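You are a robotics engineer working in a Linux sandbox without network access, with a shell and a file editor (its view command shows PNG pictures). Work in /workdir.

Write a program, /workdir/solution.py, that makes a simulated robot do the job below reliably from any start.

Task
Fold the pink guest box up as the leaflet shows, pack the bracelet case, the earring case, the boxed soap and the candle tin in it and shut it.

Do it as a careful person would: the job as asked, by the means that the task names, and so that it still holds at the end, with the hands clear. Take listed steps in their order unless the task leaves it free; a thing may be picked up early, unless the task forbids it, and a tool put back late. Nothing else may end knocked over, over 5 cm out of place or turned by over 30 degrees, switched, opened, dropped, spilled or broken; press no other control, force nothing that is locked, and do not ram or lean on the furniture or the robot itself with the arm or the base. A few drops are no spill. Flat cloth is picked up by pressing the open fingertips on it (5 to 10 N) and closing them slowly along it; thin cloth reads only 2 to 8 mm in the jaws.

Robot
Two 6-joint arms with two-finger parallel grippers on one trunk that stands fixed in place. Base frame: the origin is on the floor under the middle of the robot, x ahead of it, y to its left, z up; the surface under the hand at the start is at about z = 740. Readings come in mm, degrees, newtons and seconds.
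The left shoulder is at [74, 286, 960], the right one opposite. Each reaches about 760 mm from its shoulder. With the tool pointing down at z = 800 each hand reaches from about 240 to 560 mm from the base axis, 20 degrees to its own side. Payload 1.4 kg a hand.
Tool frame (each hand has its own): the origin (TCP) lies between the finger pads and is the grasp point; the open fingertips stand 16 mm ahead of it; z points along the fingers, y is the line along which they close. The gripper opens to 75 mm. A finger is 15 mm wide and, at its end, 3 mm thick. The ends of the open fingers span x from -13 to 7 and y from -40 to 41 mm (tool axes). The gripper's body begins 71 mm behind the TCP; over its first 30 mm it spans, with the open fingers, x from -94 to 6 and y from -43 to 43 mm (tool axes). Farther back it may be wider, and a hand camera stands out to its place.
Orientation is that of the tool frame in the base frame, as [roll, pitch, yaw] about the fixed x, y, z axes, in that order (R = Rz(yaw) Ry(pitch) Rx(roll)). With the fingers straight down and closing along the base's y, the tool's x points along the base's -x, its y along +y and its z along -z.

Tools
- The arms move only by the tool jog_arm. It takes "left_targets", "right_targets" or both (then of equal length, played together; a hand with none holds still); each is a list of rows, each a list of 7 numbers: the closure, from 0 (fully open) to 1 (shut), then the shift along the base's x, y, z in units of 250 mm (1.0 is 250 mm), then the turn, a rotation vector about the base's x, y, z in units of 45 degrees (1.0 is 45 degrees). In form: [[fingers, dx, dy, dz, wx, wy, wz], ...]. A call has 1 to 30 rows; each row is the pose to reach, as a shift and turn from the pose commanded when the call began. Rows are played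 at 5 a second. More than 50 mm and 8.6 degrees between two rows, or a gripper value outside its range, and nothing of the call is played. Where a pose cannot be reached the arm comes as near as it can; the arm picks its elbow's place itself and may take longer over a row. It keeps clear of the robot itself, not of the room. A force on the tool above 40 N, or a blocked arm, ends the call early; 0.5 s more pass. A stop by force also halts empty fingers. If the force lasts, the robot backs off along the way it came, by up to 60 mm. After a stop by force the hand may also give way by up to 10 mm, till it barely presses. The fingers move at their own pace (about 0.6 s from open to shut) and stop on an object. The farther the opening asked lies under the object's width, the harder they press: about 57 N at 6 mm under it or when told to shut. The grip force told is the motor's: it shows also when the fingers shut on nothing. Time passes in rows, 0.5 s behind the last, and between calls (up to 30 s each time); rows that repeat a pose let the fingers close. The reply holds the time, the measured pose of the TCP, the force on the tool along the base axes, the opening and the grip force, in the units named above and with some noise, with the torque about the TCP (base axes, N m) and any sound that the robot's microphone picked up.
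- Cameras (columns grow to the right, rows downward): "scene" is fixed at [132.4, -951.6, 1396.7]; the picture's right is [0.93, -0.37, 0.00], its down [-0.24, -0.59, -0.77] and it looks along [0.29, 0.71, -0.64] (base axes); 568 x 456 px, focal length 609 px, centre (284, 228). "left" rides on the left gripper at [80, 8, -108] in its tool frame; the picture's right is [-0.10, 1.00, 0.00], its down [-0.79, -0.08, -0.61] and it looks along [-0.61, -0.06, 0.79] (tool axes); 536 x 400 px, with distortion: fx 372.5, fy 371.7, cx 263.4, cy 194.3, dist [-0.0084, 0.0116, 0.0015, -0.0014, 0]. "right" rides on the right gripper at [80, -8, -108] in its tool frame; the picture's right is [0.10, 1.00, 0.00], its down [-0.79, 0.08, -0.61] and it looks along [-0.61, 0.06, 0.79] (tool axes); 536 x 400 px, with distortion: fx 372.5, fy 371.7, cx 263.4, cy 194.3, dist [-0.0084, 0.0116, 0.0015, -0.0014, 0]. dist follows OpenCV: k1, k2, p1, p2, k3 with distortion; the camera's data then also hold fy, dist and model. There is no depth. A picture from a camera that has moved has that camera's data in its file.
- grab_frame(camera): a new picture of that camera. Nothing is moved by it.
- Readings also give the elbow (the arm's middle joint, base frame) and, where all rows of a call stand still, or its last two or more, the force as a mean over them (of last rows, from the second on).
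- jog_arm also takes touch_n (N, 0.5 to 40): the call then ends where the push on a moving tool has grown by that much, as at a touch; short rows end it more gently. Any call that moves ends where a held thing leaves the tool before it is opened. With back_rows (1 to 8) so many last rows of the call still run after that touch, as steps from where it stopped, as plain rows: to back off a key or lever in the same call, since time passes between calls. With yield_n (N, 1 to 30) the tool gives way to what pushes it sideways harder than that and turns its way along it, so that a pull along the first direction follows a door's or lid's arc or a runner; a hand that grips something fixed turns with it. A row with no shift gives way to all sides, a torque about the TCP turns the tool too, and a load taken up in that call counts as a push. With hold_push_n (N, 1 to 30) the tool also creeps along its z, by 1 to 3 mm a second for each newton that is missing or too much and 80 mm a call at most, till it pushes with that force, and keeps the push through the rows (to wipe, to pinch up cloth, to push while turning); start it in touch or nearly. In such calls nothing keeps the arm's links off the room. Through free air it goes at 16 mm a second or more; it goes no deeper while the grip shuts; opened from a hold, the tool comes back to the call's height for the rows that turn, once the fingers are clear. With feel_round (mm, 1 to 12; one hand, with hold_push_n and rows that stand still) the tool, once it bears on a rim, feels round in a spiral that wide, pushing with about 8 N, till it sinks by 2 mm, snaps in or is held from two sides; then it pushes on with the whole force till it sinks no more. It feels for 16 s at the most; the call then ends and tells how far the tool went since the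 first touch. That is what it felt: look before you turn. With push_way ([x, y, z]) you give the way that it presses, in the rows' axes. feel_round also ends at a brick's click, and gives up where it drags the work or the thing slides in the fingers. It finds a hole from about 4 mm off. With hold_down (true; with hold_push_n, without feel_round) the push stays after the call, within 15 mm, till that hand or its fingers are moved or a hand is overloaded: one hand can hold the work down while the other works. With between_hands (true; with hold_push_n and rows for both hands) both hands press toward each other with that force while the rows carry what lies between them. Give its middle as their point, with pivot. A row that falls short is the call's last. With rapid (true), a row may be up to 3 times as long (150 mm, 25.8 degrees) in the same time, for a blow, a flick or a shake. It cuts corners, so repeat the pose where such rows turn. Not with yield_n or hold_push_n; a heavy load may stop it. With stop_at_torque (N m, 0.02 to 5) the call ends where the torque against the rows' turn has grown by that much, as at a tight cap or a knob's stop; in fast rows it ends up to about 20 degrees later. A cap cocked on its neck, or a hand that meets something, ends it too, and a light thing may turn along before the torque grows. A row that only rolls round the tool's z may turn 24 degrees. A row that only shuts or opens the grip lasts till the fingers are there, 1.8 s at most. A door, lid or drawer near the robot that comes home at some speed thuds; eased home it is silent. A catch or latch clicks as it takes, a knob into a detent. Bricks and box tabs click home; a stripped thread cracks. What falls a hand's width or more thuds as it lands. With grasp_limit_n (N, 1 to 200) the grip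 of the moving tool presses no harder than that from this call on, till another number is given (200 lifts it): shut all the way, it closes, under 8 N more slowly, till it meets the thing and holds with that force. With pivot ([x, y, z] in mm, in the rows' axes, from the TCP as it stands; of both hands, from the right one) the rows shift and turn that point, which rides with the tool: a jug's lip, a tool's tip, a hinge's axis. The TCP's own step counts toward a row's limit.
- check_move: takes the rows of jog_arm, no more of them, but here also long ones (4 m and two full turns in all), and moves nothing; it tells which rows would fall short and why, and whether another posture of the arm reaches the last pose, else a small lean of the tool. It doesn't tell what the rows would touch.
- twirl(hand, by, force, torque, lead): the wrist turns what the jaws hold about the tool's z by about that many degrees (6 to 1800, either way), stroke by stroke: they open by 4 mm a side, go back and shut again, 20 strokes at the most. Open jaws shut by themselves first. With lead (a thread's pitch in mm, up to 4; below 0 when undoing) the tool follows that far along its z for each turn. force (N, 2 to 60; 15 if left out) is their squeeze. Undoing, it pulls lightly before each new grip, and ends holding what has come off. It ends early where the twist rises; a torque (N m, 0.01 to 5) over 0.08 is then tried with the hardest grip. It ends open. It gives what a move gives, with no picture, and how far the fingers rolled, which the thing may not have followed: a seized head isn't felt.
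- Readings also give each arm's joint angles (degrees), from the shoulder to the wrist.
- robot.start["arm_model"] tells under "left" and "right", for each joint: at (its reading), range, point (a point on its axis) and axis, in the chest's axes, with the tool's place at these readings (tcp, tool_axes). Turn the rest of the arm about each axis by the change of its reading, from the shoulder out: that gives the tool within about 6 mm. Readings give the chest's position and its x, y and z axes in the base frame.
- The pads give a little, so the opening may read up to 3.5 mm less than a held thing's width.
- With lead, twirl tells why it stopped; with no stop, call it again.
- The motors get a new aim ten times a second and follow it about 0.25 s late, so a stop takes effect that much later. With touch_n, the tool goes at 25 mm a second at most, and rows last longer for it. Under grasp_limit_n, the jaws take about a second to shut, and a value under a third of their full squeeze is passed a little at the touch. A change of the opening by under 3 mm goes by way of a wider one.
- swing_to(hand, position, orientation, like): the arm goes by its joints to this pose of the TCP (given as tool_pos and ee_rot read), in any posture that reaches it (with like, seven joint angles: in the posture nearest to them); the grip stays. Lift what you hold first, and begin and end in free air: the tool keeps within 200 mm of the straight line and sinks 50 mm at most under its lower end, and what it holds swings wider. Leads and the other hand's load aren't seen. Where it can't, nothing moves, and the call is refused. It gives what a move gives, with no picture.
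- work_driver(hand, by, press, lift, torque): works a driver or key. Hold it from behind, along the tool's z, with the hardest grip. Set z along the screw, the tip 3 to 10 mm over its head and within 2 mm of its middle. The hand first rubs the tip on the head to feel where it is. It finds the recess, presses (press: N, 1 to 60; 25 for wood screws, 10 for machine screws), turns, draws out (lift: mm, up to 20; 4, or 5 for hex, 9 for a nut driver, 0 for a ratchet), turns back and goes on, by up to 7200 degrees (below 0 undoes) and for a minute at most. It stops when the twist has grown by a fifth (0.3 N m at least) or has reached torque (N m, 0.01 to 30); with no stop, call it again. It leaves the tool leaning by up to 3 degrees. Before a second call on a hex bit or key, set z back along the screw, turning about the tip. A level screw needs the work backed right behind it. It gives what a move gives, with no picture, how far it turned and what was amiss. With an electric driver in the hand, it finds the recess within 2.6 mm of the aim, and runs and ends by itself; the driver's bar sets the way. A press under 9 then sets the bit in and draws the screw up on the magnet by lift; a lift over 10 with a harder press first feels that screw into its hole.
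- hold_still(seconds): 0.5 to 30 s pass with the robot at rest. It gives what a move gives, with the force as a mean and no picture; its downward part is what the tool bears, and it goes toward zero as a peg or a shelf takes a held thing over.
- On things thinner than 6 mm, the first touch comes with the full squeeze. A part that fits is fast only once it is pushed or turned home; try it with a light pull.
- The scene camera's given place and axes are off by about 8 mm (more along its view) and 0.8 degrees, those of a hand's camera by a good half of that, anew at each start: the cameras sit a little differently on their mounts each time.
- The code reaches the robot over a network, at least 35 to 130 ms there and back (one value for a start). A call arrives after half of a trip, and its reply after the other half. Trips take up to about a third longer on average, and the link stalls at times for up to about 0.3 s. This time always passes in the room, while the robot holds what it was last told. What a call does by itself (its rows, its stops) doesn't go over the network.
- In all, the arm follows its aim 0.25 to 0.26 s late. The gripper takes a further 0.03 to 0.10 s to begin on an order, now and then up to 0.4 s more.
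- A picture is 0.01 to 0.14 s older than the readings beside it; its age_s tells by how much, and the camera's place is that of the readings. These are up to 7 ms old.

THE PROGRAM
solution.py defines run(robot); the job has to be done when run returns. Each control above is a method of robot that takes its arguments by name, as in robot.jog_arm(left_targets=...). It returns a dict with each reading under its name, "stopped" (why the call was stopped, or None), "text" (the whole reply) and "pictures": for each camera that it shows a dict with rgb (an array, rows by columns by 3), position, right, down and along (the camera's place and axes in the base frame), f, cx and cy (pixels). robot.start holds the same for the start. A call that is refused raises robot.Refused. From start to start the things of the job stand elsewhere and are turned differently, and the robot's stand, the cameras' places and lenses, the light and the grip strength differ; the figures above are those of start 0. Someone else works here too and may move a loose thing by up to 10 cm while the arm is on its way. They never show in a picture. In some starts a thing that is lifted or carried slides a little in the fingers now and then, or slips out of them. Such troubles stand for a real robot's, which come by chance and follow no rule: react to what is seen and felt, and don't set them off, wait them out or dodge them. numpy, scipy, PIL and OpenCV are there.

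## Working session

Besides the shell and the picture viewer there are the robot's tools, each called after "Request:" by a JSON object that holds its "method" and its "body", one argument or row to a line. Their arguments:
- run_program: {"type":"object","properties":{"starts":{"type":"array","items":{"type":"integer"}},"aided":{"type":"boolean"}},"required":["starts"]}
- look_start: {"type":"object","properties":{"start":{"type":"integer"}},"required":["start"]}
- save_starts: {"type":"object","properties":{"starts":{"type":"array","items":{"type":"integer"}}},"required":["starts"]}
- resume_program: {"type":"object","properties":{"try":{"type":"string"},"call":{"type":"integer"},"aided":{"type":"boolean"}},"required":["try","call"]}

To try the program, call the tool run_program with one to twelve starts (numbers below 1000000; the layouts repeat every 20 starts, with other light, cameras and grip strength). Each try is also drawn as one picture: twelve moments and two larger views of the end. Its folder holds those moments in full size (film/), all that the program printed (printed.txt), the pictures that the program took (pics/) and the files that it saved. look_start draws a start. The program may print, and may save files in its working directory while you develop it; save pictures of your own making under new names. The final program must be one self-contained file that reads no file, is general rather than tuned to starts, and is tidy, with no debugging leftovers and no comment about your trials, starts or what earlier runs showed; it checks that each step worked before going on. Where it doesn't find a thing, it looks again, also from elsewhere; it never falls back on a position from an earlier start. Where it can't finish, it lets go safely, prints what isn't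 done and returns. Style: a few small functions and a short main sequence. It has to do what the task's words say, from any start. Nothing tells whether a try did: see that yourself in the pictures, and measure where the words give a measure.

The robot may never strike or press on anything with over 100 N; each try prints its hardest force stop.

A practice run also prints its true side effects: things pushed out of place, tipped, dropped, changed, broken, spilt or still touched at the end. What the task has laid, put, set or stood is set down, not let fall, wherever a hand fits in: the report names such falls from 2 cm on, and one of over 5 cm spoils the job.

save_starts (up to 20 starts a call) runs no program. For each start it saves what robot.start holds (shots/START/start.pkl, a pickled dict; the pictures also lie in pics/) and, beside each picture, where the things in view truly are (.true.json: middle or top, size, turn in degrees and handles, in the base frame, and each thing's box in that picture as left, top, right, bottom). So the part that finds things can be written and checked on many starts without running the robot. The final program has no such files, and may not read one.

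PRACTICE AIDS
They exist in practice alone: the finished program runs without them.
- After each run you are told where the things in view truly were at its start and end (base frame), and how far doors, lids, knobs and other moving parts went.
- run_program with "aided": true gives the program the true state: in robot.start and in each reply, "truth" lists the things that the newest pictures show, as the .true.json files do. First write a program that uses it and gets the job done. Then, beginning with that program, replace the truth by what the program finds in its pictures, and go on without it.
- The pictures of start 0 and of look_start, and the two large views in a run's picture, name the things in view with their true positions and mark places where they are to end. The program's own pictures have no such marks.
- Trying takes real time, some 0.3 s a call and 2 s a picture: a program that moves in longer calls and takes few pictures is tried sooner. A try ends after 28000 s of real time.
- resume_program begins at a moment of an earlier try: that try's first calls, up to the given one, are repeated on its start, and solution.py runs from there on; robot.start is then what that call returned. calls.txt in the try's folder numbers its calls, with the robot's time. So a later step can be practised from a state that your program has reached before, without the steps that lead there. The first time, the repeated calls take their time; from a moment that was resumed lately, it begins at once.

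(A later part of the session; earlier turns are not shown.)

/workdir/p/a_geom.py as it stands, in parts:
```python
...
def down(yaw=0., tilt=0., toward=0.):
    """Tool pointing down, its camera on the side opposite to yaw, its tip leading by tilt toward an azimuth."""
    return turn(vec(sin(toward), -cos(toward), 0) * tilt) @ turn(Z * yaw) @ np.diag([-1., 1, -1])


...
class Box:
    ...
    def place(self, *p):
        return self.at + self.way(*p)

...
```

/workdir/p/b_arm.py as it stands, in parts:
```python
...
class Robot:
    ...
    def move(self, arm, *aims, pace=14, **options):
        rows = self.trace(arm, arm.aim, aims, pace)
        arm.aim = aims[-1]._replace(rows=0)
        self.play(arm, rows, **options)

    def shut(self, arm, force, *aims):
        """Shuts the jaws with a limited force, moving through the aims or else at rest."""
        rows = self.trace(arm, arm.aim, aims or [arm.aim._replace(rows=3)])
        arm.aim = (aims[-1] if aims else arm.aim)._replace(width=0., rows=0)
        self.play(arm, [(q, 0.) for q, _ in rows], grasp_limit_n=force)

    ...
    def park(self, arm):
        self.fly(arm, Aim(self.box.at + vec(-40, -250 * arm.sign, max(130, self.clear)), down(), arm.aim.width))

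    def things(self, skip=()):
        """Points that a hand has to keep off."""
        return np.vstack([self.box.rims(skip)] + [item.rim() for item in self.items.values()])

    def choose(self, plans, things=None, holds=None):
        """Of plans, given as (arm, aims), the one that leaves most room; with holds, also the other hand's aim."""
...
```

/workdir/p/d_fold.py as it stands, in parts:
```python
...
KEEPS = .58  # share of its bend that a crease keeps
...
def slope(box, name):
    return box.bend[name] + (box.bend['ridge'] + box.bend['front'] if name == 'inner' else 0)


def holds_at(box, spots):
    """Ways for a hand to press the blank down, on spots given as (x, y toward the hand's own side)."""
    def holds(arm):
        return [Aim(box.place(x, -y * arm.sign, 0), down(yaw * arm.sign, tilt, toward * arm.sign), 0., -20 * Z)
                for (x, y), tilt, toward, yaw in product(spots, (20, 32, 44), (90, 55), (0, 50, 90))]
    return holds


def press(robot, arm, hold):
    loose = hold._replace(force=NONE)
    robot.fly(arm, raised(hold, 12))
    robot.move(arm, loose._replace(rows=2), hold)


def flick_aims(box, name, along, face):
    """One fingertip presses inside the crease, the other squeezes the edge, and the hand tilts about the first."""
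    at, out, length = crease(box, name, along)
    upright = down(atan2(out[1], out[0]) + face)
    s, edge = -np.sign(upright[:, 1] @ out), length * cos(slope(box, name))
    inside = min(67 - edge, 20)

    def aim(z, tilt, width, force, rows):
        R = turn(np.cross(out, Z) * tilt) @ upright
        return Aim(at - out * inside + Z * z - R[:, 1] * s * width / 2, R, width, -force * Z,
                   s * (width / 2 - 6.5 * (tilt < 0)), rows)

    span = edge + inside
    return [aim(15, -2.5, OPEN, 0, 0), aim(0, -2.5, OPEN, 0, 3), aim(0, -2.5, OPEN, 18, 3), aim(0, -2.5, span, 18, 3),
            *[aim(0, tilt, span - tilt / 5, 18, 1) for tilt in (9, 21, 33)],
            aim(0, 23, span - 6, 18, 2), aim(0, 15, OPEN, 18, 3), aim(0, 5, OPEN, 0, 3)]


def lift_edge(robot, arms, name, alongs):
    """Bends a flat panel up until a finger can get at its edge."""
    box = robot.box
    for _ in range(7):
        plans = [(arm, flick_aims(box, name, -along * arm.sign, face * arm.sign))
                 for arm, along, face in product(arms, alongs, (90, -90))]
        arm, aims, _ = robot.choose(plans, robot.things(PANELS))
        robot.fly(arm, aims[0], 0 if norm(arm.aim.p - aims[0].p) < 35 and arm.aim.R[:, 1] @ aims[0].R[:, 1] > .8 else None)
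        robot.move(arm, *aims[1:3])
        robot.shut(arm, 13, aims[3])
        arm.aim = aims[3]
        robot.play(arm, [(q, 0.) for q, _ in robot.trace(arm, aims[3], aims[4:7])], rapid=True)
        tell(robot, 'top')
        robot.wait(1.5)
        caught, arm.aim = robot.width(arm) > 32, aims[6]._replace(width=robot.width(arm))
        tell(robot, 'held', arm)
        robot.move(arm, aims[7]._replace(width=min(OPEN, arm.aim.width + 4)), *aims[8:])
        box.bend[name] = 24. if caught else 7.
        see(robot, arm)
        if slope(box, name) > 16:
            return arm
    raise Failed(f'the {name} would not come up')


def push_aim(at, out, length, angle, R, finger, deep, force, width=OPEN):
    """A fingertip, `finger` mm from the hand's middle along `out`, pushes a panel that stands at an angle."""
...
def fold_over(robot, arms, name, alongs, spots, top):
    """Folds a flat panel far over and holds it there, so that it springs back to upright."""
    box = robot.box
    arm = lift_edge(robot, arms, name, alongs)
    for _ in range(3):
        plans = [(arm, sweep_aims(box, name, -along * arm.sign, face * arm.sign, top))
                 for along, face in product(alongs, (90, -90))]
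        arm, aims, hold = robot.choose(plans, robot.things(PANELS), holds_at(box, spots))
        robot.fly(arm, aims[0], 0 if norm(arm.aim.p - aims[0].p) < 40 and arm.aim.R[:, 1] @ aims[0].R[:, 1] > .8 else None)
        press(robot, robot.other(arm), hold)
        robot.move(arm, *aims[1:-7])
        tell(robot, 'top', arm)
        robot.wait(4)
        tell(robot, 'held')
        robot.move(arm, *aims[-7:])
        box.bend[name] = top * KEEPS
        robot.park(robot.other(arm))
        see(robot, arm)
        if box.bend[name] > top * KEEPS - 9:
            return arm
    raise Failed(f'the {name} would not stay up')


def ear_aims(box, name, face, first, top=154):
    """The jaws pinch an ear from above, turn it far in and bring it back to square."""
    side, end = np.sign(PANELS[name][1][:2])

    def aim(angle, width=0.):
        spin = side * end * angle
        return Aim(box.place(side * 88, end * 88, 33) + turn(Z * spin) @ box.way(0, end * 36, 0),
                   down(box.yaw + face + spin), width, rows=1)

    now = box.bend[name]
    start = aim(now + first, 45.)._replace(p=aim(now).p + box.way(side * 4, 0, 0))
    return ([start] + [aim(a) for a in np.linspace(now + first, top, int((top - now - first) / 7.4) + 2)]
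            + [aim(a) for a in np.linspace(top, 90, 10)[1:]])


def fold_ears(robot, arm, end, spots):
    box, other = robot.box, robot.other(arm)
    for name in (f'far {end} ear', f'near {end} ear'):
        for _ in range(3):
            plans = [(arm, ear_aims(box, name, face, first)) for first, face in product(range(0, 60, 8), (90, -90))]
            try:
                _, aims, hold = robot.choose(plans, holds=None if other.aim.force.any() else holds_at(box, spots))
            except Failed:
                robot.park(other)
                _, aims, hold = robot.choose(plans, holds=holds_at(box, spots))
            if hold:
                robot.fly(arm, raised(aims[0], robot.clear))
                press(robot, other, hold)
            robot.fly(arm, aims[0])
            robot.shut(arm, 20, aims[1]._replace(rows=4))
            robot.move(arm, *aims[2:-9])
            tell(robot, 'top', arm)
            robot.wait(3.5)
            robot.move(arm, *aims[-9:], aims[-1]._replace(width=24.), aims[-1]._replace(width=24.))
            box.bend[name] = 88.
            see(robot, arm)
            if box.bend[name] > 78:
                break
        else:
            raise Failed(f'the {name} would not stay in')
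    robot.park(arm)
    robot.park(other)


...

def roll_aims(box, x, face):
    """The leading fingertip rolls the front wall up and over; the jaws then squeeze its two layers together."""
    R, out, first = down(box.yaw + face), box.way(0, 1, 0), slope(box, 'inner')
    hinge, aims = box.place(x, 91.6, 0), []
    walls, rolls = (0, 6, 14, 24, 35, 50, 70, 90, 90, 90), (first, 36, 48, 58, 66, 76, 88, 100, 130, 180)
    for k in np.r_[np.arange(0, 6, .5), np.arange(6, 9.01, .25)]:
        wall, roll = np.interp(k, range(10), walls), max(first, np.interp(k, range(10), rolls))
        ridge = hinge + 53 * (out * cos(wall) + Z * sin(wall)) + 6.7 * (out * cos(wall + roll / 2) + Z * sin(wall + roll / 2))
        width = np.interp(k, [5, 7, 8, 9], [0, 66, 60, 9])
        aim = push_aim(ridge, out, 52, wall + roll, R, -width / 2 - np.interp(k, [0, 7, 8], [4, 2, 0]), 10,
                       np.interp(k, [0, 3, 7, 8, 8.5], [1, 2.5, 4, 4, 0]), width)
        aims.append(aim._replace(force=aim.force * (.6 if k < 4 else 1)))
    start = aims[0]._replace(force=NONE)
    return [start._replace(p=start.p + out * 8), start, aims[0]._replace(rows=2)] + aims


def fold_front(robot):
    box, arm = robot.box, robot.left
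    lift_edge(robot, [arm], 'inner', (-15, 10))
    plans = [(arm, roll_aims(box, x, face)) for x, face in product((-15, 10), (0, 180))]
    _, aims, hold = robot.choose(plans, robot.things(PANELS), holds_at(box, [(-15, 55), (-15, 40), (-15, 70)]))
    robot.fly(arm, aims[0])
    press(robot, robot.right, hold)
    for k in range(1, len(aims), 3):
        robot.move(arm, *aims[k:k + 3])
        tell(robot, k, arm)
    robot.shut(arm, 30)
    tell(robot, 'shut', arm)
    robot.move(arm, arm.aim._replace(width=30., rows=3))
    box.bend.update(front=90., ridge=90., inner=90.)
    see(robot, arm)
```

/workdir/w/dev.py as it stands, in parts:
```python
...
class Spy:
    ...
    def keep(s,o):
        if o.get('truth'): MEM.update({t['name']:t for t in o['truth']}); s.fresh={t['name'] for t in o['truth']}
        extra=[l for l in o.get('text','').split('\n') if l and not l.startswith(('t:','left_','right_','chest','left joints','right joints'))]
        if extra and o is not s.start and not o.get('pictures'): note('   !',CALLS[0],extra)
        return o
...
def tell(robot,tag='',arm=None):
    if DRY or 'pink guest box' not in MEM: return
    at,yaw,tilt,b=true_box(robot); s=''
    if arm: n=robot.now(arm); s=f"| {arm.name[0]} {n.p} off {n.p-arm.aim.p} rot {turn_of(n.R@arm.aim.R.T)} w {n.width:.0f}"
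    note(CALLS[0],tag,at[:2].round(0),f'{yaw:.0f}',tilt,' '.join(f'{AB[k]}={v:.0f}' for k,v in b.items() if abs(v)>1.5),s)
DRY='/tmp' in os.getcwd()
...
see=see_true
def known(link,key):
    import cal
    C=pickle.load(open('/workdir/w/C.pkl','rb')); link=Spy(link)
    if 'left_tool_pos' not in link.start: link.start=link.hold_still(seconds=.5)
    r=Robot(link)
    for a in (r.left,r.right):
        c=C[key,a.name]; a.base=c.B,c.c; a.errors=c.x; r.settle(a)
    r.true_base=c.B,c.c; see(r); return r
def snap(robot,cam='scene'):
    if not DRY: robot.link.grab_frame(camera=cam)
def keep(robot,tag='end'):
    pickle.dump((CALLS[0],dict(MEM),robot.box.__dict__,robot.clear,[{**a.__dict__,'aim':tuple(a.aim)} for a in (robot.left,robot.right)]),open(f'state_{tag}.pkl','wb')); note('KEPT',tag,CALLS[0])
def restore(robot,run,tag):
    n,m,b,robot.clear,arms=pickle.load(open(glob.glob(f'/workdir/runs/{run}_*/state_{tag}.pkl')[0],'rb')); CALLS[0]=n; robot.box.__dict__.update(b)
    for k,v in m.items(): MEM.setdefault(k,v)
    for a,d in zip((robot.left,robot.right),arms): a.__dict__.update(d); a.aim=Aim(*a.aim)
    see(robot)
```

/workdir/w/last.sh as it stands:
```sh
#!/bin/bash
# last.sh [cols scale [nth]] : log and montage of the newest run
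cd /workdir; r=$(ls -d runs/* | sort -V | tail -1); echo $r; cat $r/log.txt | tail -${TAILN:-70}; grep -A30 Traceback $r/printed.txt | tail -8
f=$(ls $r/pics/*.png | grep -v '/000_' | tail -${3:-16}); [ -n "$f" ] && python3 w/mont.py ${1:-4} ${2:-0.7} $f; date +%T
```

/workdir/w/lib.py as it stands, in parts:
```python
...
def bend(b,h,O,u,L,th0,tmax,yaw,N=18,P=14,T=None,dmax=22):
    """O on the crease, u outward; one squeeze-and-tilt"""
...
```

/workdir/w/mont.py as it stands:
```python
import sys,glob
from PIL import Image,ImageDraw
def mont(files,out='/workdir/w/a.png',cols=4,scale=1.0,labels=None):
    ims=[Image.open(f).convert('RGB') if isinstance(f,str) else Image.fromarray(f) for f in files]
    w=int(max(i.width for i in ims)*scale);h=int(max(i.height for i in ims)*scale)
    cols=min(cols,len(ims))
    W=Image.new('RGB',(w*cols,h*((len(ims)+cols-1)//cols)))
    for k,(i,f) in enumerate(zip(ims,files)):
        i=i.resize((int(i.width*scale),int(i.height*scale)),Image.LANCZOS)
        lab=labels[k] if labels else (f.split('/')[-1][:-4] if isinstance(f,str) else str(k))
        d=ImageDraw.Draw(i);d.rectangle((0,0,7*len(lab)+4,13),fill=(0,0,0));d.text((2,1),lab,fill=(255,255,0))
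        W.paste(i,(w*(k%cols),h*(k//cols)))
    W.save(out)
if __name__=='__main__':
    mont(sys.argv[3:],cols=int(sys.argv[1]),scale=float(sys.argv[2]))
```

```bash
cd /workdir; TAILN=60 w/last.sh 3 1.0; ls runs/028_start17 runs/028_start17/film runs/028_start17/pics
```

```text
runs/028_start17
17 top [-7.  0.] 0 0 Sf=136 Eff=-3 Ebf=-3 | r [ 10.59 -68.26  25.31] off [ 1.86 -2.26 -1.09] rot [-0.18 -0.14 -0.07] w 75
18 held [-7.  0.] 0 0 Sf=136 Eff=-4 Ebf=-4 
20 see [-7. -1.] 0 0 Sf=79 
room right 18.0
23 see [42. -1.] 0 0 Sf=79 
room right 15.68
27 top [41. -1.] 0 0 Sn=6 Sf=79 
28 held [41. -1.] 0 0 Sn=6 Sf=79 | r [-39.54 -48.42  -1.52] off [ 16.69   2.58 -17.97] rot [ 1.01 -4.09  1.58] w 3
29 see [41. -1.] 0 0 Sn=6 Sf=79 
room right 14.99
33 top [42.  0.] 0 0 Sn=46 Sf=78 
34 held [47.  0.] 0 0 Sn=39 Sf=78 | r [-60.43 -50.01  11.1 ] off [-3.46  0.99 -5.35] rot [-0.2   0.21  0.6 ] w 49
35 see [47.  0.] 0 0 Sn=19 Sf=78 
room right 17.99
39 top [48.  0.] 0 0 Sn=136 Sf=78 Efn=-2 | r [ 30.97 -64.88  29.05] off [-0.3   1.12  2.65] rot [ 0.07 -0.37  0.15] w 75
40 held [48.  0.] 0 0 Sn=136 Sf=78 Efn=-3 
42 see [48.  0.] 0 0 Sn=78 Sf=78 
KEPT sides 42
room right 18.0
48 top [48.  0.] 0 0 Sn=78 Sf=90 Ebf=153 | r [118.48 -55.26  34.47] off [-1.74  0.39  1.47] rot [-0.23 -0.05  0.83] w 2
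50 see [48.  0.] 0 0 Sn=78 Sf=79 Ebf=88 
room right 17.99
53 top [48.  0.] 0 0 Sn=90 Sf=79 Ebf=88 | r [-21.89 -56.57  34.11] off [ 2.33 -0.93  1.11] rot [-0.08 -0.17 -0.91] w 3
55 see [48.  0.] 0 0 Sn=79 Sf=79 Ebf=88 
room left 17.81
63 top [48.  0.] 0 0 Sn=79 Sf=90 Eff=152 Ebf=88 | l [116.79  56.16  33.56] off [-3.43  0.51  0.56] rot [ 0.18  0.28 -1.75] w 2
65 see [47.  0.] 0 0 Sf=79 Eff=87 Ebf=88 
room left 17.96
68 top [47.  0.] 0 0 Sn=88 Efn=153 Eff=87 Ebf=88 | l [-22.97  55.97  32.47] off [ 2.25  0.33 -0.53] rot [ 0.18 -0.25  0.94] w 2
70 see [47.  0.] 0 0 Sn=79 Efn=88 Eff=87 Ebf=88 
KEPT ears 72
room left 18.0
77 top [48. -1.] 0 0 Sn=79 Efn=88 Eff=114 T=6 
78 held [48. -1.] 0 0 Sn=79 Efn=88 Eff=98 T=6 | l [ 32.58 150.31   1.04] off [  0.58 -10.31 -15.57] rot [-2.84 -1.01  1.43] w 12
79 see [48. -1.] 0 0 Sn=79 Efn=88 Eff=87 Ebn=88 T=6 
room left 18.0
83 top [48. -5.] 0 0 Sn=79 Efn=88 Eff=106 T=26 I=13 
84 held [48. -5.] 0 0 Sn=79 Efn=88 Eff=106 T=24 I=14 | l [ 32.34 163.    12.3 ] off [-0.66  3.72 -3.15] rot [-0.05  0.24  0.8 ] w 53
85 see [48. -5.] 0 0 Efn=88 Eff=87 Ebn=87 T=8 
room left 18.0
89 top [48. -5.] 0 0 Sn=79 Efn=87 Eff=122 T=34 I=15 
90 held [48. -8.] 0 0 Sn=79 Efn=87 Eff=108 T=30 I=14 | l [ 32.97 159.45  12.17] off [-0.03  4.48 -2.57] rot [ 0.09 -0.05  0.4 ] w 53
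91 see [48. -8.] 0 0 Sn=79 Efn=87 Eff=87 Ebn=87 T=12 I=2 
room left 18.0
95 top [ 48. -12.] 0 0 Sn=79 Efn=87 Eff=108 T=35 I=15 
96 held [ 48. -12.] 0 0 Sn=79 Efn=87 Eff=108 T=35 I=15 | l [ 32.98 155.17  11.73] off [-0.02  3.8  -2.14] rot [ 0.36 -0.05  0.5 ] w 52
97 see [ 48. -12.] 0 0 Efn=87 Eff=87 Ebn=87 T=14 I=2 
room left 17.75
101 1 [47. -9.] 0 0 Sn=79 Sf=79 Efn=87 Ebn=87 Ebf=87 T=12 I=2 | l [ 31.63 193.81   5.32] off [-1.37  0.61  1.47] rot [-0.38  0.12  0.15] w 0
102 4 [47. -9.] 0 0 Sn=79 Sf=79 Efn=87 Ebn=87 Ebf=87 F=6 T=28 I=10 | l [ 31.98 179.99  37.67] off [-1.02  6.86 -4.46] rot [ 0.87  0.29 -0.24] w 0
103 7 [47. -9.] 0 0 Sn=79 Sf=79 Efn=87 Ebn=87 Ebf=87 F=21 T=40 I=15 | l [ 31.41 151.5   66.23] off [-1.59  9.04 -0.64] rot [1.58 0.37 0.16] w 0
104 10 [47. -9.] 0 0 Sn=79 Efn=87 Eff=87 Ebn=87 Ebf=87 F=38 T=56 I=15 | l [ 31.22 110.8   81.09] off [-1.78  3.39  1.11] rot [ 0.27 -0.1  -0.25] w 0
105 13 [47. -9.] 0 0 Sn=79 Efn=87 Eff=87 Ebn=87 Ebf=87 F=61 T=78 I=15 | l [31.42 80.94 70.03] off [-1.58  5.53 -1.52] rot [ 0.8   0.22 -0.34] w 33
106 16 [47. -9.] 0 0 Sn=80 Efn=106 Eff=107 Ebn=87 Ebf=87 F=78 T=78 I=13 | l [31.39 74.65 62.67] off [-1.61  6.12  6.48] rot [ 0.69  0.2  -0.24] w 57
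107 19 [47. -9.] 0 0 Sn=86 Efn=124 Eff=124 Ebn=87 Ebf=87 F=89 T=77 I=14 | l [32.46 67.   52.05] off [-0.54 -0.75 13.34] rot [-0.91  0.07 -0.13] w 63
108 22 [47. -9.] 0 0 Sn=91 Efn=129 Eff=130 Ebn=87 Ebf=87 F=92 T=78 I=16 | l [31.92 59.11 45.9 ] off [ -1.08 -11.01  24.65] rot [-3.22  0.21 -0.29] w 51
109 25 [47. -9.] 0 0 Sn=91 Efn=129 Eff=130 Ebn=87 Ebf=87 F=92 T=78 I=16 | l [31.98 59.9  45.33] off [ -1.02 -16.    35.83] rot [-4.01 -0.3  -0.08] w 48
110 shut [ 47. -10.] 0 0 Sn=92 Efn=128 Eff=128 Ebn=87 Ebf=87 F=92 T=73 I=24 | l [30.87 61.51 45.19] off [ -2.13 -14.39  35.69] rot [-4.53  0.6  -0.13] w 41
111 see [ 47. -10.] 0 0 Sn=92 Efn=124 Eff=124 Ebn=87 Ebf=87 F=91 T=63 I=39 
KEPT front 111
18:15:49
runs/028_start17:
calls.txt
film
film.png
log.txt
pics
printed.txt
solution.py
state_ears.pkl
state_front.pkl
state_sides.pkl

runs/028_start17/film:
00_0s.png
01_18s.png
02_41s.png
03_63s.png
04_80s.png
05_98s.png
06_126s.png
07_153s.png
08_182s.png
09_213s.png
10_257s.png
11_273s.png

runs/028_start17/pics:
000_left.json
000_left.png
000_right.json
000_right.png
000_scene.json
000_scene.png
098_scene.json
098_scene.png
143_scene.json
143_scene.png
144_left.json
144_left.png
```

View /workdir/w/a.png

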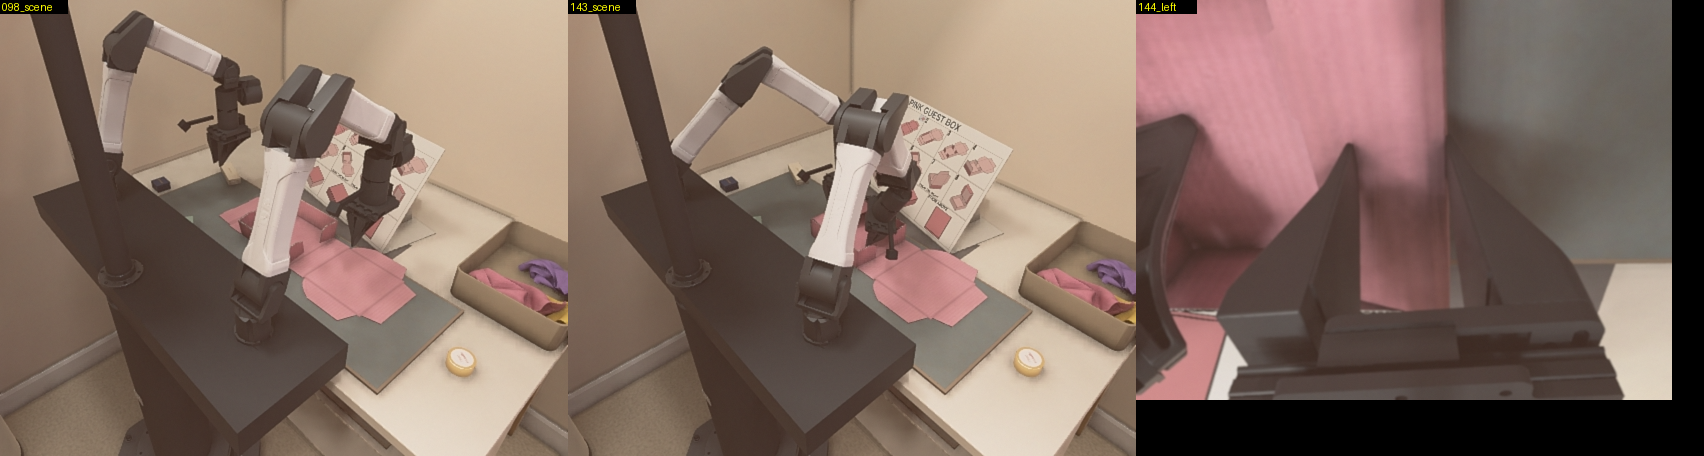

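```bash
cd /workdir; python3 - <<'E'
s=open('p/d_fold.py').read()
i=s.index('def roll_aims')
s=s[:i]+'''def roll_aims(box, x, face):
    """One fingertip rolls the inner wall up and over while the other stands the front wall up; then they squeeze."""
    out, first, hinge = box.way(0, 1, 0), slope(box, 'inner'), box.place(x, 91.6, 0)
    # bend of the front wall and of the roll, tilt and opening of the hand, force on the inner and on the front wall
    stages = np.array([(0, first, 0, 0, .6, 0), (6, 36, 3, 0, 1, 0), (14, 48, 12, 0, 1.3, 0), (24, 58, 25, 0, 1.7, 0),
                       (35, 66, 38, 25, 2.5, 0), (50, 66, 44, 58, 2.5, 0), (70, 60, 44, 57, 1.5, 2),
                       (92, 54, 44, 56, 1, 4), (93, 76, 28, 54, 2, 3), (93, 100, 8, 52, 4, 2),
                       (92, 130, 0, 42, 5, 3), (90, 160, 0, 24, 5, 5)])
    aims = []
    for k in np.arange(0, len(stages) - .9, 1 / 3):
        wall, roll, tilt, width, inner, front = (np.interp(k, range(len(stages)), column) for column in stages.T)
        roll, R = max(roll, first), down(box.yaw + face, tilt, box.yaw - 90)
        ridge = hinge + 53 * (out * cos(wall) + Z * sin(wall)) + 6.7 * (out * cos(wall + roll / 2) + Z * sin(wall + roll / 2))
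        aim = push_aim(ridge, out, 52, wall + roll, R, -width / 2 - np.interp(k, [0, 8, 10], [4, 2, 0]), 10, inner, width)
        aims.append(aim._replace(force=aim.force * (.6 if k < 4 else 1) + front * (Z * cos(wall) - out * sin(wall))))
    start = aims[0]._replace(force=NONE)
    return [start._replace(p=start.p + out * 8), start, aims[0]._replace(rows=2)] + aims


def fold_front(robot):
    box, arm = robot.box, robot.left
    if slope(box, 'inner') < 12:
        lift_edge(robot, [arm], 'inner', (-15, 10))
    plans = [(arm, roll_aims(box, x, face)) for x, face in product((-15, 10), (0, 180))]
    _, aims, hold = robot.choose(plans, robot.things(PANELS), holds_at(box, [(-15, 55), (-15, 40), (-15, 70)]))
    robot.fly(arm, aims[0])
    press(robot, robot.right, hold)
    for k in range(1, len(aims), 3):
        robot.move(arm, *aims[k:k + 3])
        tell(robot, k, arm)
    snap(robot, 'left'); keep(robot, 'rolled')
    robot.shut(arm, 30)
    tell(robot, 'shut', arm)
    snap(robot, 'left')
    robot.move(arm, arm.aim._replace(width=30., rows=3))
    box.bend.update(front=90., ridge=90., inner=90.)
    see(robot, arm)
'''
open('p/d_fold.py','w').write(s)
E
cat > solution.py <<'E'
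import sys; sys.path.insert(0,'/workdir/w')
from dev import *
def run(link):
    r=known(link,'003_start17'); L,R=r.left,r.right
    r.box.bend.update({k:79 for k in PANELS if 'side' in k}); r.box.bend.update({k:87 for k in PANELS if 'ear' in k}); r.box.bend.update(ridge=14); CALLS[0]=97; see(r)
    fold_front(r); keep(r,'front'); r.park(R); r.park(L); snap(r); snap(r,'left'); tell(r)
E
python3 w/dry.py 17 | tail; tail -5 /tmp/runs/log.txt; sed -n 95,99p runs/028_start17/calls.txt | cut -c1-150
```

```text
dry ok
room left 17.99
KEPT rolled 112
KEPT front 114
95 226.3 s jog_arm
96 228.4 s hold_still
97 230.6 s jog_arm
98 233.9 s jog_arm
99 237.0 s jog_arm
```

Request:
{"method": "resume_program", "body": {
  "try": "028_start17",
  "call": 97,
  "aided": true
}}

```text
start 17: the program ran to its end; ended at 266 s after 23 calls; force stops 0; side effects: none; picture: runs/029_start17/film.png
truly, at the start (base frame, mm): pink guest box middle [348.0, -28.0, 750.0], turned 180.0 degrees; bracelet case middle [478.0, 340.0, 760.0], turned 69.0 degrees; pink guest box inside top [348.0, -30.0, 752.0], turned 180.0 degrees; earring case middle [278.0, 437.0, 753.0], turned -94.0 degrees; boxed soap middle [210.0, 180.0, 760.0], turned 60.0 degrees; candle tin middle [366.0, -557.0, 753.0], turned 57.0 degrees; pink guest box inner wall middle [348.0, 149.0, 750.0], turned to 0.0 degrees (shut 90.0, open 0.0); pink guest box wall top middle [348.0, 120.0, 750.0], turned to -0.0 degrees (shut 90.0, open 0.0); pink guest box front wall middle [348.0, 90.0, 750.0], turned to -0.0 degrees (shut 90.0, open 0.0); pink guest box lid flap middle [348.0, -368.0, 750.0], turned to 0.0 degrees (shut 90.0, open 0.0); pink guest box right front ear middle [235.0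, 89.0, 750.0], turned to -0.0 degrees (shut 90.0, open 0.0); pink guest box left front ear middle [461.0, 89.0, 750.0], turned to -0.0 degrees (shut 90.0, open 0.0); pink guest box right lid wing middle [245.0, -263.0, 750.0], turned to 0.0 degrees (shut 90.0, open 0.0); pink guest box lid middle [348.0, -260.0, 750.0], turned to 0.0 degrees (shut 90.0, open 0.0); pink guest box right side middle [235.0, -28.0, 750.0], turned to 0.0 degrees (shut 90.0, open 0.0); packing board middle [348.0, -50.0, 744.0], turned -90.0 degrees
truly, at the end (base frame, mm): pink guest box middle [390.0, -40.0, 750.0], turned -180.0 degrees; bracelet case middle [478.0, 340.0, 760.0], turned 69.0 degrees; earring case middle [278.0, 437.0, 753.0], turned -94.0 degrees; boxed soap middle [210.0, 180.0, 760.0], turned 60.0 degrees; candle tin middle [366.0, -557.0, 753.0], turned 57.0 degrees; pink guest box lid middle [391.0, -271.0, 751.0], turned to -0.1 degrees (shut 90.0, open 0.0); pink guest box inner wall middle [389.0, 137.0, 757.0], turned to 2.4 degrees (shut 90.0, open 0.0); pink guest box right lid wing middle [288.0, -275.0, 751.0], turned to 0.0 degrees (shut 90.0, open 0.0); pink guest box lid flap middle [391.0, -380.0, 750.0], turned to 0.0 degrees (shut 90.0, open 0.0); pink guest box wall top middle [389.0, 108.0, 751.0], turned to 8.7 degrees (shut 90.0, open 0.0); pink guest box right front ear middle [326.0, 49.0, 782.0], turned to 87.3 degrees (shut 90.0, open 0.0); pink guest box front wall middle [389.0, 78.0, 750.0], turned to -0.0 degrees (shut 90.0, open 0.0); pink guest box right back ear middle [327.0, -130.0, 782.0], turned to 86.4 degrees (shut 90.0, open 0.0); pink guest box back wall middle [390.0, -158.0, 751.0], turned to 0.1 degrees (shut 90.0, open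 0.0); pink guest box left lid wing middle [493.0, -274.0, 751.0], turned to 0.0 degrees (shut 90.0, open 0.0); pink guest box left front ear middle [454.0, 50.0, 784.0], turned to 87.6 degrees (shut 90.0, open 0.0)
truly, parts that move: pink guest box inner wall turns from 90 (shut) to 0 (open) degrees: 0 at the start, -1.2 to 16.2 on the way, 2.4 at the end; pink guest box wall top turns from 90 (shut) to 0 (open) degrees: -0 at the start, -0 to 34.7 on the way, 8.7 at the end; pink guest box front wall turns from 90 (shut) to 0 (open) degrees: -0 at the start, -3 to 0.1 on the way, -0 at the end; pink guest box lid flap turns from 90 (shut) to 0 (open) degrees: 0 at the start, 0 to 0 on the way, 0 at the end; pink guest box right front ear turns from 90 (shut) to 0 (open) degrees: -0 at the start, -4 to 153.5 on the way, 87.3 at the end; pink guest box left front ear turns from 90 (shut) to 0 (open) degrees: -0 at the start, -5.7 to 152.9 on the way, 87.6 at the end; pink guest box right lid wing turns from 90 (shut) to 0 (open) degrees: 0 at the start, 0 to 0 on the way, 0 at the end; pink guest box lid turns from 90 (shut) to 0 (open) degrees: 0 at the start, -0.1 to 0.3 on the way, -0.1 at the end
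```

```bash
cd /workdir; TAILN=60 w/last.sh 2 1.0
```

```text
runs/029_start17
0 see [ 42. -13.] 0 0 Efn=87 Eff=88 T=9 I=3 
97 see [ 42. -13.] 0 0 Efn=87 Eff=88 T=9 I=3 
room left 17.99
101 1 [ 42. -12.] 0 0 Sn=79 Sf=75 Efn=87 Eff=88 Ebf=87 | l [ 27.45 176.36  -0.04] off [  0.45 -16.77  -0.05] rot [-3.61 -0.42 -0.07] w 0
102 4 [ 42. -12.] 0 0 Sn=79 Sf=75 Efn=87 Eff=88 Ebf=87 T=9 I=2 | l [ 26.41 166.45  23.27] off [ -0.59 -13.37  -8.09] rot [-3.03  0.18 -0.15] w 0
103 7 [ 42. -12.] 0 0 Sn=79 Sf=75 Efn=87 Eff=88 Ebf=87 T=9 I=2 | l [ 25.67 150.23  44.32] off [ -1.33 -12.91  -6.31] rot [-2.09  0.45 -0.17] w 0
104 10 [ 42. -12.] 0 0 Sn=79 Sf=75 Efn=87 Eff=88 Ebf=87 T=9 I=2 | l [ 24.2  129.22  60.01] off [ -2.8  -12.04  -5.48] rot [-1.67  0.38 -0.33] w 0
105 13 [ 42. -12.] 0 0 Sn=79 Sf=75 Efn=87 Eff=88 Ebf=87 T=9 I=2 | l [ 26.15 114.52  67.98] off [ -0.85 -14.92   1.  ] rot [-2.51 -0.48 -0.67] w 25
106 16 [ 42. -12.] 0 0 Sn=79 Sf=75 Efn=87 Eff=88 Ebf=87 T=9 I=2 | l [ 25.21 107.75  59.33] off [ -1.79 -11.51  -2.77] rot [-1.31 -0.57 -0.86] w 58
107 19 [ 42. -12.] 0 0 Sn=79 Sf=75 Efn=87 Eff=88 Ebf=87 T=9 I=2 | l [24.55 80.59 65.98] off [ -2.45 -11.43  -0.52] rot [-2.77 -0.18 -0.47] w 58
108 22 [ 42. -12.] 0 0 Sn=79 Sf=75 Efn=87 Eff=88 Ebf=87 T=9 I=2 | l [25.26 45.77 62.95] off [ -1.74 -15.51   1.9 ] rot [-3.27 -0.63 -1.02] w 56
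109 25 [ 42. -12.] 0 0 Sn=79 Sf=75 Efn=87 Eff=88 Ebf=87 T=9 I=2 | l [26.86 41.78 49.87] off [ -0.14 -14.31  -2.49] rot [-3.13 -0.56 -0.55] w 56
110 28 [ 42. -12.] 0 0 Sn=79 Sf=75 Efn=87 Eff=88 Ebf=87 T=9 I=2 | l [25.3  51.17 31.11] off [ -1.7   -4.78 -12.6 ] rot [-0.91 -0.08 -0.48] w 56
111 31 [ 42. -12.] 0 0 Sn=79 Sf=75 Efn=87 Eff=88 Ebf=87 T=9 I=2 | l [24.51 61.14 13.9 ] off [ -2.49   1.78 -13.2 ] rot [-0.03  0.38  0.06] w 42
112 34 [ 42. -12.] 0 0 Sn=79 Sf=75 Efn=87 Eff=88 Ebf=87 T=9 I=2 | l [24.08 61.55  4.95] off [-2.92 -6.68 -8.76] rot [-1.1   0.22 -0.16] w 23
KEPT rolled 113
114 shut [ 42. -12.] 0 0 Sn=79 Sf=75 Efn=87 Eff=88 Ebf=87 T=9 I=2 | l [24.03 60.85  4.53] off [-2.97 -7.38 -9.18] rot [-1.19  0.03 -0.27] w 0
116 see [ 42. -12.] 0 0 Sn=79 Sf=75 Efn=87 Ebf=87 T=9 I=2 
KEPT front 116
120  [ 42. -12.] 0 0 Efn=87 Eff=88 Ebn=86 T=9 I=2 
18:28:10
```

View /workdir/w/a.png

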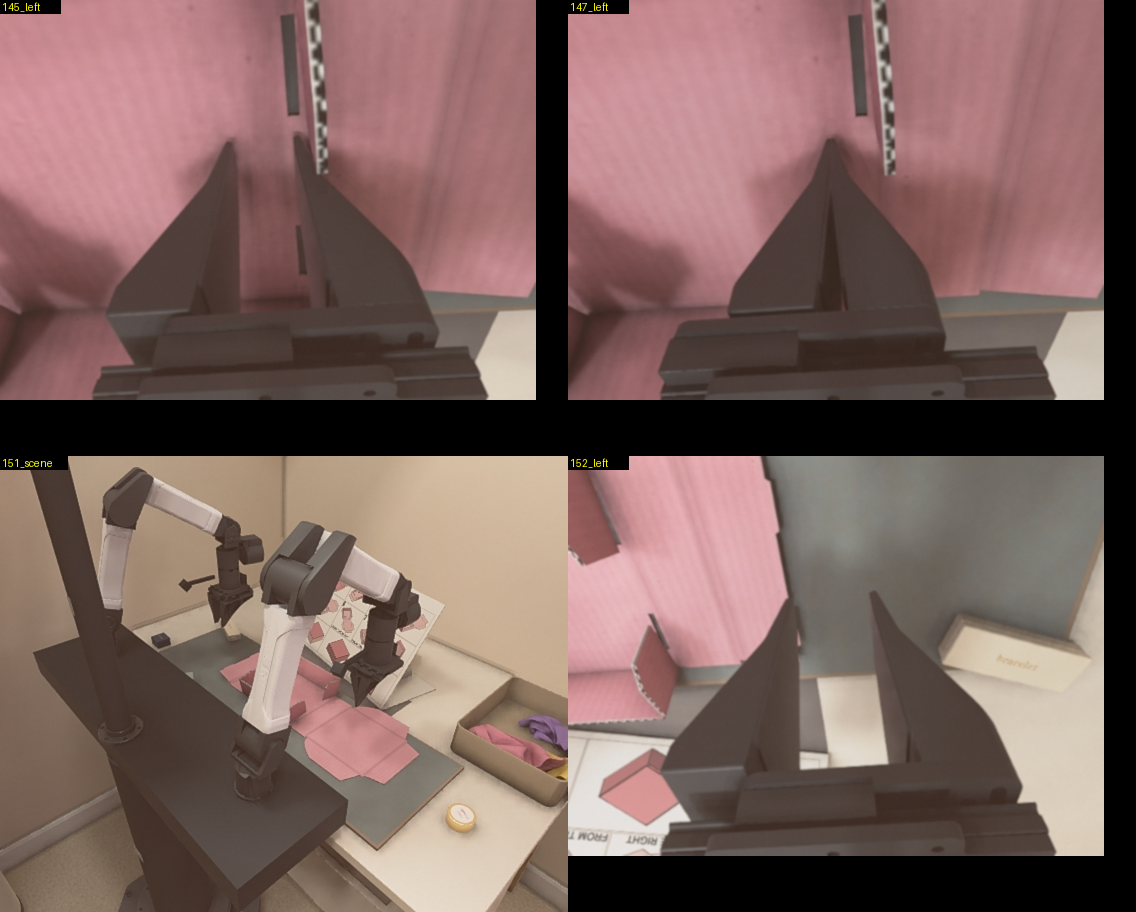

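```bash
cd /workdir; python3 - <<'E'
s=open('p/d_fold.py').read()
s=s.replace('''def flick_aims(box, name, along, face):''','''def flick_aims(box, name, along, face, top):''')
s=s.replace('''for tilt in (9, 21, 33)],
            aim(0, 23, span - 6, 18, 2)''','''for tilt in (top * .27, top * .63, top)],
            aim(0, top * .7, span - 6, 18, 2)''')
s=s.replace('def lift_edge(robot, arms, name, alongs):','def lift_edge(robot, arms, name, alongs, top=33):')
s=s.replace('flick_aims(box, name, -along * arm.sign, face * arm.sign))','flick_aims(box, name, -along * arm.sign, face * arm.sign, top))')
s=s.replace('def ear_aims(box, name, face, first, top=154):','def ear_aims(box, name, face, first, top):')
s=s.replace('for a in np.linspace(top, 90, 10)[1:]])','for a in np.linspace(top, top * KEEPS, 10)[1:]])')
s=s.replace('def fold_ears(robot, arm, end, spots):','def fold_ears(robot, arm, end, spots, top):')
s=s.replace('ear_aims(box, name, face, first))','ear_aims(box, name, face, first, top))')
s=s.replace('''box.bend[name] = 88.
            see(robot, arm)
            if box.bend[name] > 78:''','''box.bend[name] = top * KEEPS
            see(robot, arm)
            if box.bend[name] > top * KEEPS - 11:''')
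s=s.replace('''    if slope(box, 'inner') < 12:
        lift_edge(robot, [arm], 'inner', (-15, 10))
''','')
open('p/d_fold.py','w').write(s)
E
cat > solution.py <<'E'
import sys; sys.path.insert(0,'/workdir/w')
from dev import *
def run(link):
    r=known(link,'003_start17'); L,R=r.left,r.right
    if not DRY: restore(r,'028','sides')
    fold_ears(r,R,'back',[(0,82),(0,110)],150)
    lift_edge(r,[L],'inner',(-8,8),42)
    fold_ears(r,L,'front',[(-15,55),(-15,120)],138); keep(r,'ears'); snap(r)
    fold_front(r); keep(r,'front'); r.park(R); r.park(L); snap(r); snap(r,'left'); tell(r)
E
python3 w/dry.py 17 50| tail; tail -5 /tmp/runs/log.txt
```

```text
dry ok
room left 17.96
KEPT ears 36
room left 18.0
KEPT rolled 51
KEPT front 53
```

Request:
{"method": "resume_program", "body": {
  "try": "028_start17",
  "call": 42,
  "aided": true
}}

```text
start 17: the program ran to its end; ended at 254 s after 70 calls; force stops 0; side effects: none; picture: runs/030_start17/film.png
truly, at the start (base frame, mm): pink guest box middle [348.0, -28.0, 750.0], turned 180.0 degrees; bracelet case middle [478.0, 340.0, 760.0], turned 69.0 degrees; pink guest box inside top [348.0, -30.0, 752.0], turned 180.0 degrees; earring case middle [278.0, 437.0, 753.0], turned -94.0 degrees; boxed soap middle [210.0, 180.0, 760.0], turned 60.0 degrees; candle tin middle [366.0, -557.0, 753.0], turned 57.0 degrees; pink guest box inner wall middle [348.0, 149.0, 750.0], turned to 0.0 degrees (shut 90.0, open 0.0); pink guest box wall top middle [348.0, 120.0, 750.0], turned to -0.0 degrees (shut 90.0, open 0.0); pink guest box front wall middle [348.0, 90.0, 750.0], turned to -0.0 degrees (shut 90.0, open 0.0); pink guest box lid flap middle [348.0, -368.0, 750.0], turned to 0.0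 degrees (shut 90.0, open 0.0); pink guest box right front ear middle [235.0, 89.0, 750.0], turned to -0.0 degrees (shut 90.0, open 0.0); pink guest box left front ear middle [461.0, 89.0, 750.0], turned to -0.0 degrees (shut 90.0, open 0.0); pink guest box right lid wing middle [245.0, -263.0, 750.0], turned to 0.0 degrees (shut 90.0, open 0.0); pink guest box lid middle [348.0, -260.0, 750.0], turned to 0.0 degrees (shut 90.0, open 0.0); pink guest box right side middle [235.0, -28.0, 750.0], turned to 0.0 degrees (shut 90.0, open 0.0); packing board middle [348.0, -50.0, 744.0], turned -90.0 degrees
truly, at the end (base frame, mm): pink guest box middle [387.0, -40.0, 750.0], turned -179.0 degrees; bracelet case middle [478.0, 340.0, 760.0], turned 69.0 degrees; earring case middle [278.0, 437.0, 753.0], turned -94.0 degrees; boxed soap middle [210.0, 180.0, 760.0], turned 60.0 degrees; candle tin middle [366.0, -557.0, 753.0], turned 57.0 degrees; pink guest box lid middle [390.0, -272.0, 750.0], turned to 0.0 degrees (shut 90.0, open 0.0); pink guest box right lid wing middle [287.0, -276.0, 751.0], turned to 0.0 degrees (shut 90.0, open 0.0); pink guest box inner wall middle [386.0, 79.0, 825.0], turned to 23.9 degrees (shut 90.0, open 0.0); pink guest box wall top middle [386.0, 84.0, 796.0], turned to 26.1 degrees (shut 90.0, open 0.0); pink guest box lid flap middle [391.0, -380.0, 751.0], turned to 0.0 degrees (shut 90.0, open 0.0); pink guest box right back ear middle [326.0, -132.0, 782.0], turned to 85.0 degrees (shut 90.0, open 0.0); pink guest box back wall middle [389.0, -159.0, 750.0], turned to -0.0 degrees (shut 90.0, open 0.0); pink guest box front wall middle [386.0, 67.0, 772.0], turned to 52.3 degrees (shut 90.0, open 0.0); pink guest box right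 front ear middle [323.0, 52.0, 782.0], turned to 79.2 degrees (shut 90.0, open 0.0); pink guest box left lid wing middle [493.0, -274.0, 751.0], turned to 0.0 degrees (shut 90.0, open 0.0); pink guest box left back ear middle [451.0, -131.0, 782.0], turned to 84.4 degrees (shut 90.0, open 0.0)
truly, parts that move: pink guest box inner wall turns from 90 (shut) to 0 (open) degrees: 0 at the start, -0.1 to 51 on the way, 23.9 at the end; pink guest box wall top turns from 90 (shut) to 0 (open) degrees: -0 at the start, -0 to 52.1 on the way, 26.1 at the end; pink guest box front wall turns from 90 (shut) to 0 (open) degrees: -0 at the start, -0.3 to 93.4 on the way, 52.3 at the end; pink guest box lid flap turns from 90 (shut) to 0 (open) degrees: 0 at the start, 0 to 0 on the way, 0 at the end; pink guest box right front ear turns from 90 (shut) to 0 (open) degrees: -0 at the start, -4 to 137.5 on the way, 79.2 at the end; pink guest box left front ear turns from 90 (shut) to 0 (open) degrees: -0 at the start, -5.7 to 137 on the way, 109.2 at the end; pink guest box right lid wing turns from 90 (shut) to 0 (open) degrees: 0 at the start, 0 to 0 on the way, 0 at the end; pink guest box lid turns from 90 (shut) to 0 (open) degrees: 0 at the start, -0.1 to 0.1 on the way, 0 at the end
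```

```bash
cd /workdir; TAILN=60 w/last.sh 3 1.0
```

```text
runs/030_start17
0 see [41.  0.] 1 0 Sn=79 Sf=79 
42 see [41.  0.] 1 0 Sn=79 Sf=79 
room right 18.0
48 top [41.  0.] 1 0 Sn=79 Sf=90 Ebf=148 | r [109.8  -56.17  33.06] off [-2.18 -0.57  0.06] rot [-0.49  0.16  1.04] w 2
50 see [41.  0.] 1 0 Sn=79 Sf=80 Ebf=85 
room right 17.99
53 top [41.  0.] 1 0 Sn=89 Sf=80 Ebf=85 | r [-26.5  -57.66  33.95] off [1.5  0.38 0.95] rot [ 0.09 -0.22 -0.91] w 2
55 see [41.  0.] 1 0 Sn=79 Sf=80 Ebf=85 
room left 18.0
61 top [41.  1.] 1 0 Sn=79 Sf=79 T=10 
62 held [41.  1.] 1 0 Sn=79 Sf=79 T=10 | l [ 32.34 144.33  -2.33] off [  2.08 -12.58 -22.09] rot [-3.15 -1.86  1.45] w 0
63 see [41.  1.] 1 0 Sn=79 T=10 
room left 18.0
67 top [41.  1.] 1 0 Sn=79 T=46 I=16 
68 held [41. -4.] 0 0 Sn=79 T=41 I=16 | l [ 30.18 160.49  15.05] off [-0.09  3.45 -2.57] rot [ 0.14 -0.15  0.46] w 52
69 see [41. -4.] 0 0 Sn=79 T=15 I=3 
room left 17.96
75 top [41. -4.] 0 0 Sn=79 Sf=90 Eff=137 Ebf=84 T=15 I=3 | l [101.84  58.34  30.45] off [-3.07  1.1  -2.55] rot [ 0.56  0.21 -0.66] w 3
77 see [41. -4.] 0 0 Sn=79 Sf=80 Eff=78 Ebf=84 T=15 I=3 
room left -8.75
room left 17.78
84 top [41. -4.] 0 0 Sn=89 Efn=137 Eff=78 Ebf=84 T=15 I=3 | l [-21.48  57.71  32.79] off [ 1.43  0.47 -0.21] rot [-0.03 -0.26  1.03] w 2
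86 see [41. -4.] 0 0 Sn=79 Efn=79 Eff=78 Ebf=84 T=15 I=3 
KEPT ears 88
room left 17.99
93 1 [40. -4.] 0 0 Sn=79 Sf=80 Efn=79 Ebn=85 Ebf=84 T=15 I=3 | l [ 24.97 199.25   7.27] off [-1.03 -1.51  1.93] rot [-0.6   0.   -0.05] w 0
94 4 [40. -4.] 0 0 Sn=79 Sf=80 Efn=79 Ebn=85 Ebf=84 F=3 T=26 I=7 | l [ 25.23 191.15  26.02] off [-0.77  2.33 -5.35] rot [ 0.29  0.21 -0.15] w 0
95 7 [40. -4.] 0 0 Sn=79 Sf=80 Efn=79 Ebn=85 Ebf=84 F=10 T=35 I=10 | l [ 24.66 175.59  45.53] off [-1.34  3.45 -5.1 ] rot [1.62 0.15 0.11] w 0
96 10 [40. -4.] 0 0 Sn=79 Efn=79 Eff=78 Ebn=85 Ebf=84 F=16 T=45 I=14 | l [ 24.19 155.79  59.72] off [-1.81  5.53 -5.77] rot [2.24 0.7  0.04] w 0
97 13 [40. -4.] 0 0 Sn=79 Efn=79 Eff=78 Ebn=85 Ebf=84 F=32 T=52 I=15 | l [ 24.68 138.58  67.81] off [-1.32  0.14  0.83] rot [ 0.8   0.3  -0.27] w 25
98 16 [40. -4.] 0 0 Sn=79 Efn=79 Eff=79 Ebn=85 Ebf=84 F=50 T=49 I=13 | l [ 25.37 126.79  65.  ] off [-0.63 -1.47  2.9 ] rot [ 0.11 -0.08 -0.55] w 58
99 19 [40. -4.] 0 0 Sn=77 Efn=84 Eff=84 Ebn=85 Ebf=84 F=72 T=43 I=11 | l [25.71 99.7  69.57] off [-0.29 -1.31  3.06] rot [-0.64 -0.18 -0.27] w 58
100 22 [40. -4.] 0 0 Sn=77 Efn=103 Eff=103 Ebn=85 Ebf=84 F=93 T=38 I=10 | l [25.5  67.16 65.43] off [-0.5  -3.12  4.39] rot [-1.05 -0.56 -0.42] w 56
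101 25 [40. -4.] 0 0 Sn=78 Efn=108 Eff=108 Ebn=85 Ebf=84 F=93 T=50 I=16 | l [25.73 62.41 58.6 ] off [-0.27 -2.69  6.24] rot [-1.41 -0.06 -0.23] w 54
102 28 [40. -4.] 0 0 Sn=80 Efn=109 Eff=109 Ebn=85 Ebf=84 F=93 T=45 I=34 | l [26.02 62.65 56.89] off [ 0.02 -2.3  13.18] rot [-1.75  0.22 -0.17] w 52
103 31 [40. -4.] 0 0 Sn=80 Efn=108 Eff=109 Ebn=85 Ebf=84 F=93 T=37 I=51 | l [26.06 62.8  53.69] off [ 0.06 -5.57 26.6 ] rot [-2.64  0.37 -0.04] w 43
104 34 [40. -4.] 0 0 Sn=81 Efn=109 Eff=109 Ebn=85 Ebf=84 F=93 T=41 I=47 | l [24.76 68.64 53.76] off [-1.24 -8.59 40.05] rot [-2.92  0.13 -0.08] w 27
KEPT rolled 105
106 shut [40. -4.] 0 0 Sn=82 Sf=82 Efn=110 Ebn=85 Ebf=84 F=93 T=51 I=34 | l [25.71 72.16 54.5 ] off [-0.29 -5.07 40.79] rot [-2.33 -0.06 -0.18] w 0
108 see [40. -4.] 0 0 Sn=81 Sf=81 Efn=96 Ebn=85 Ebf=84 F=91 T=39 I=30 
KEPT front 108
112  [ 39. -12.] 1 0 Efn=79 Ebn=85 Ebf=84 F=52 T=26 I=24 
18:35:33
```

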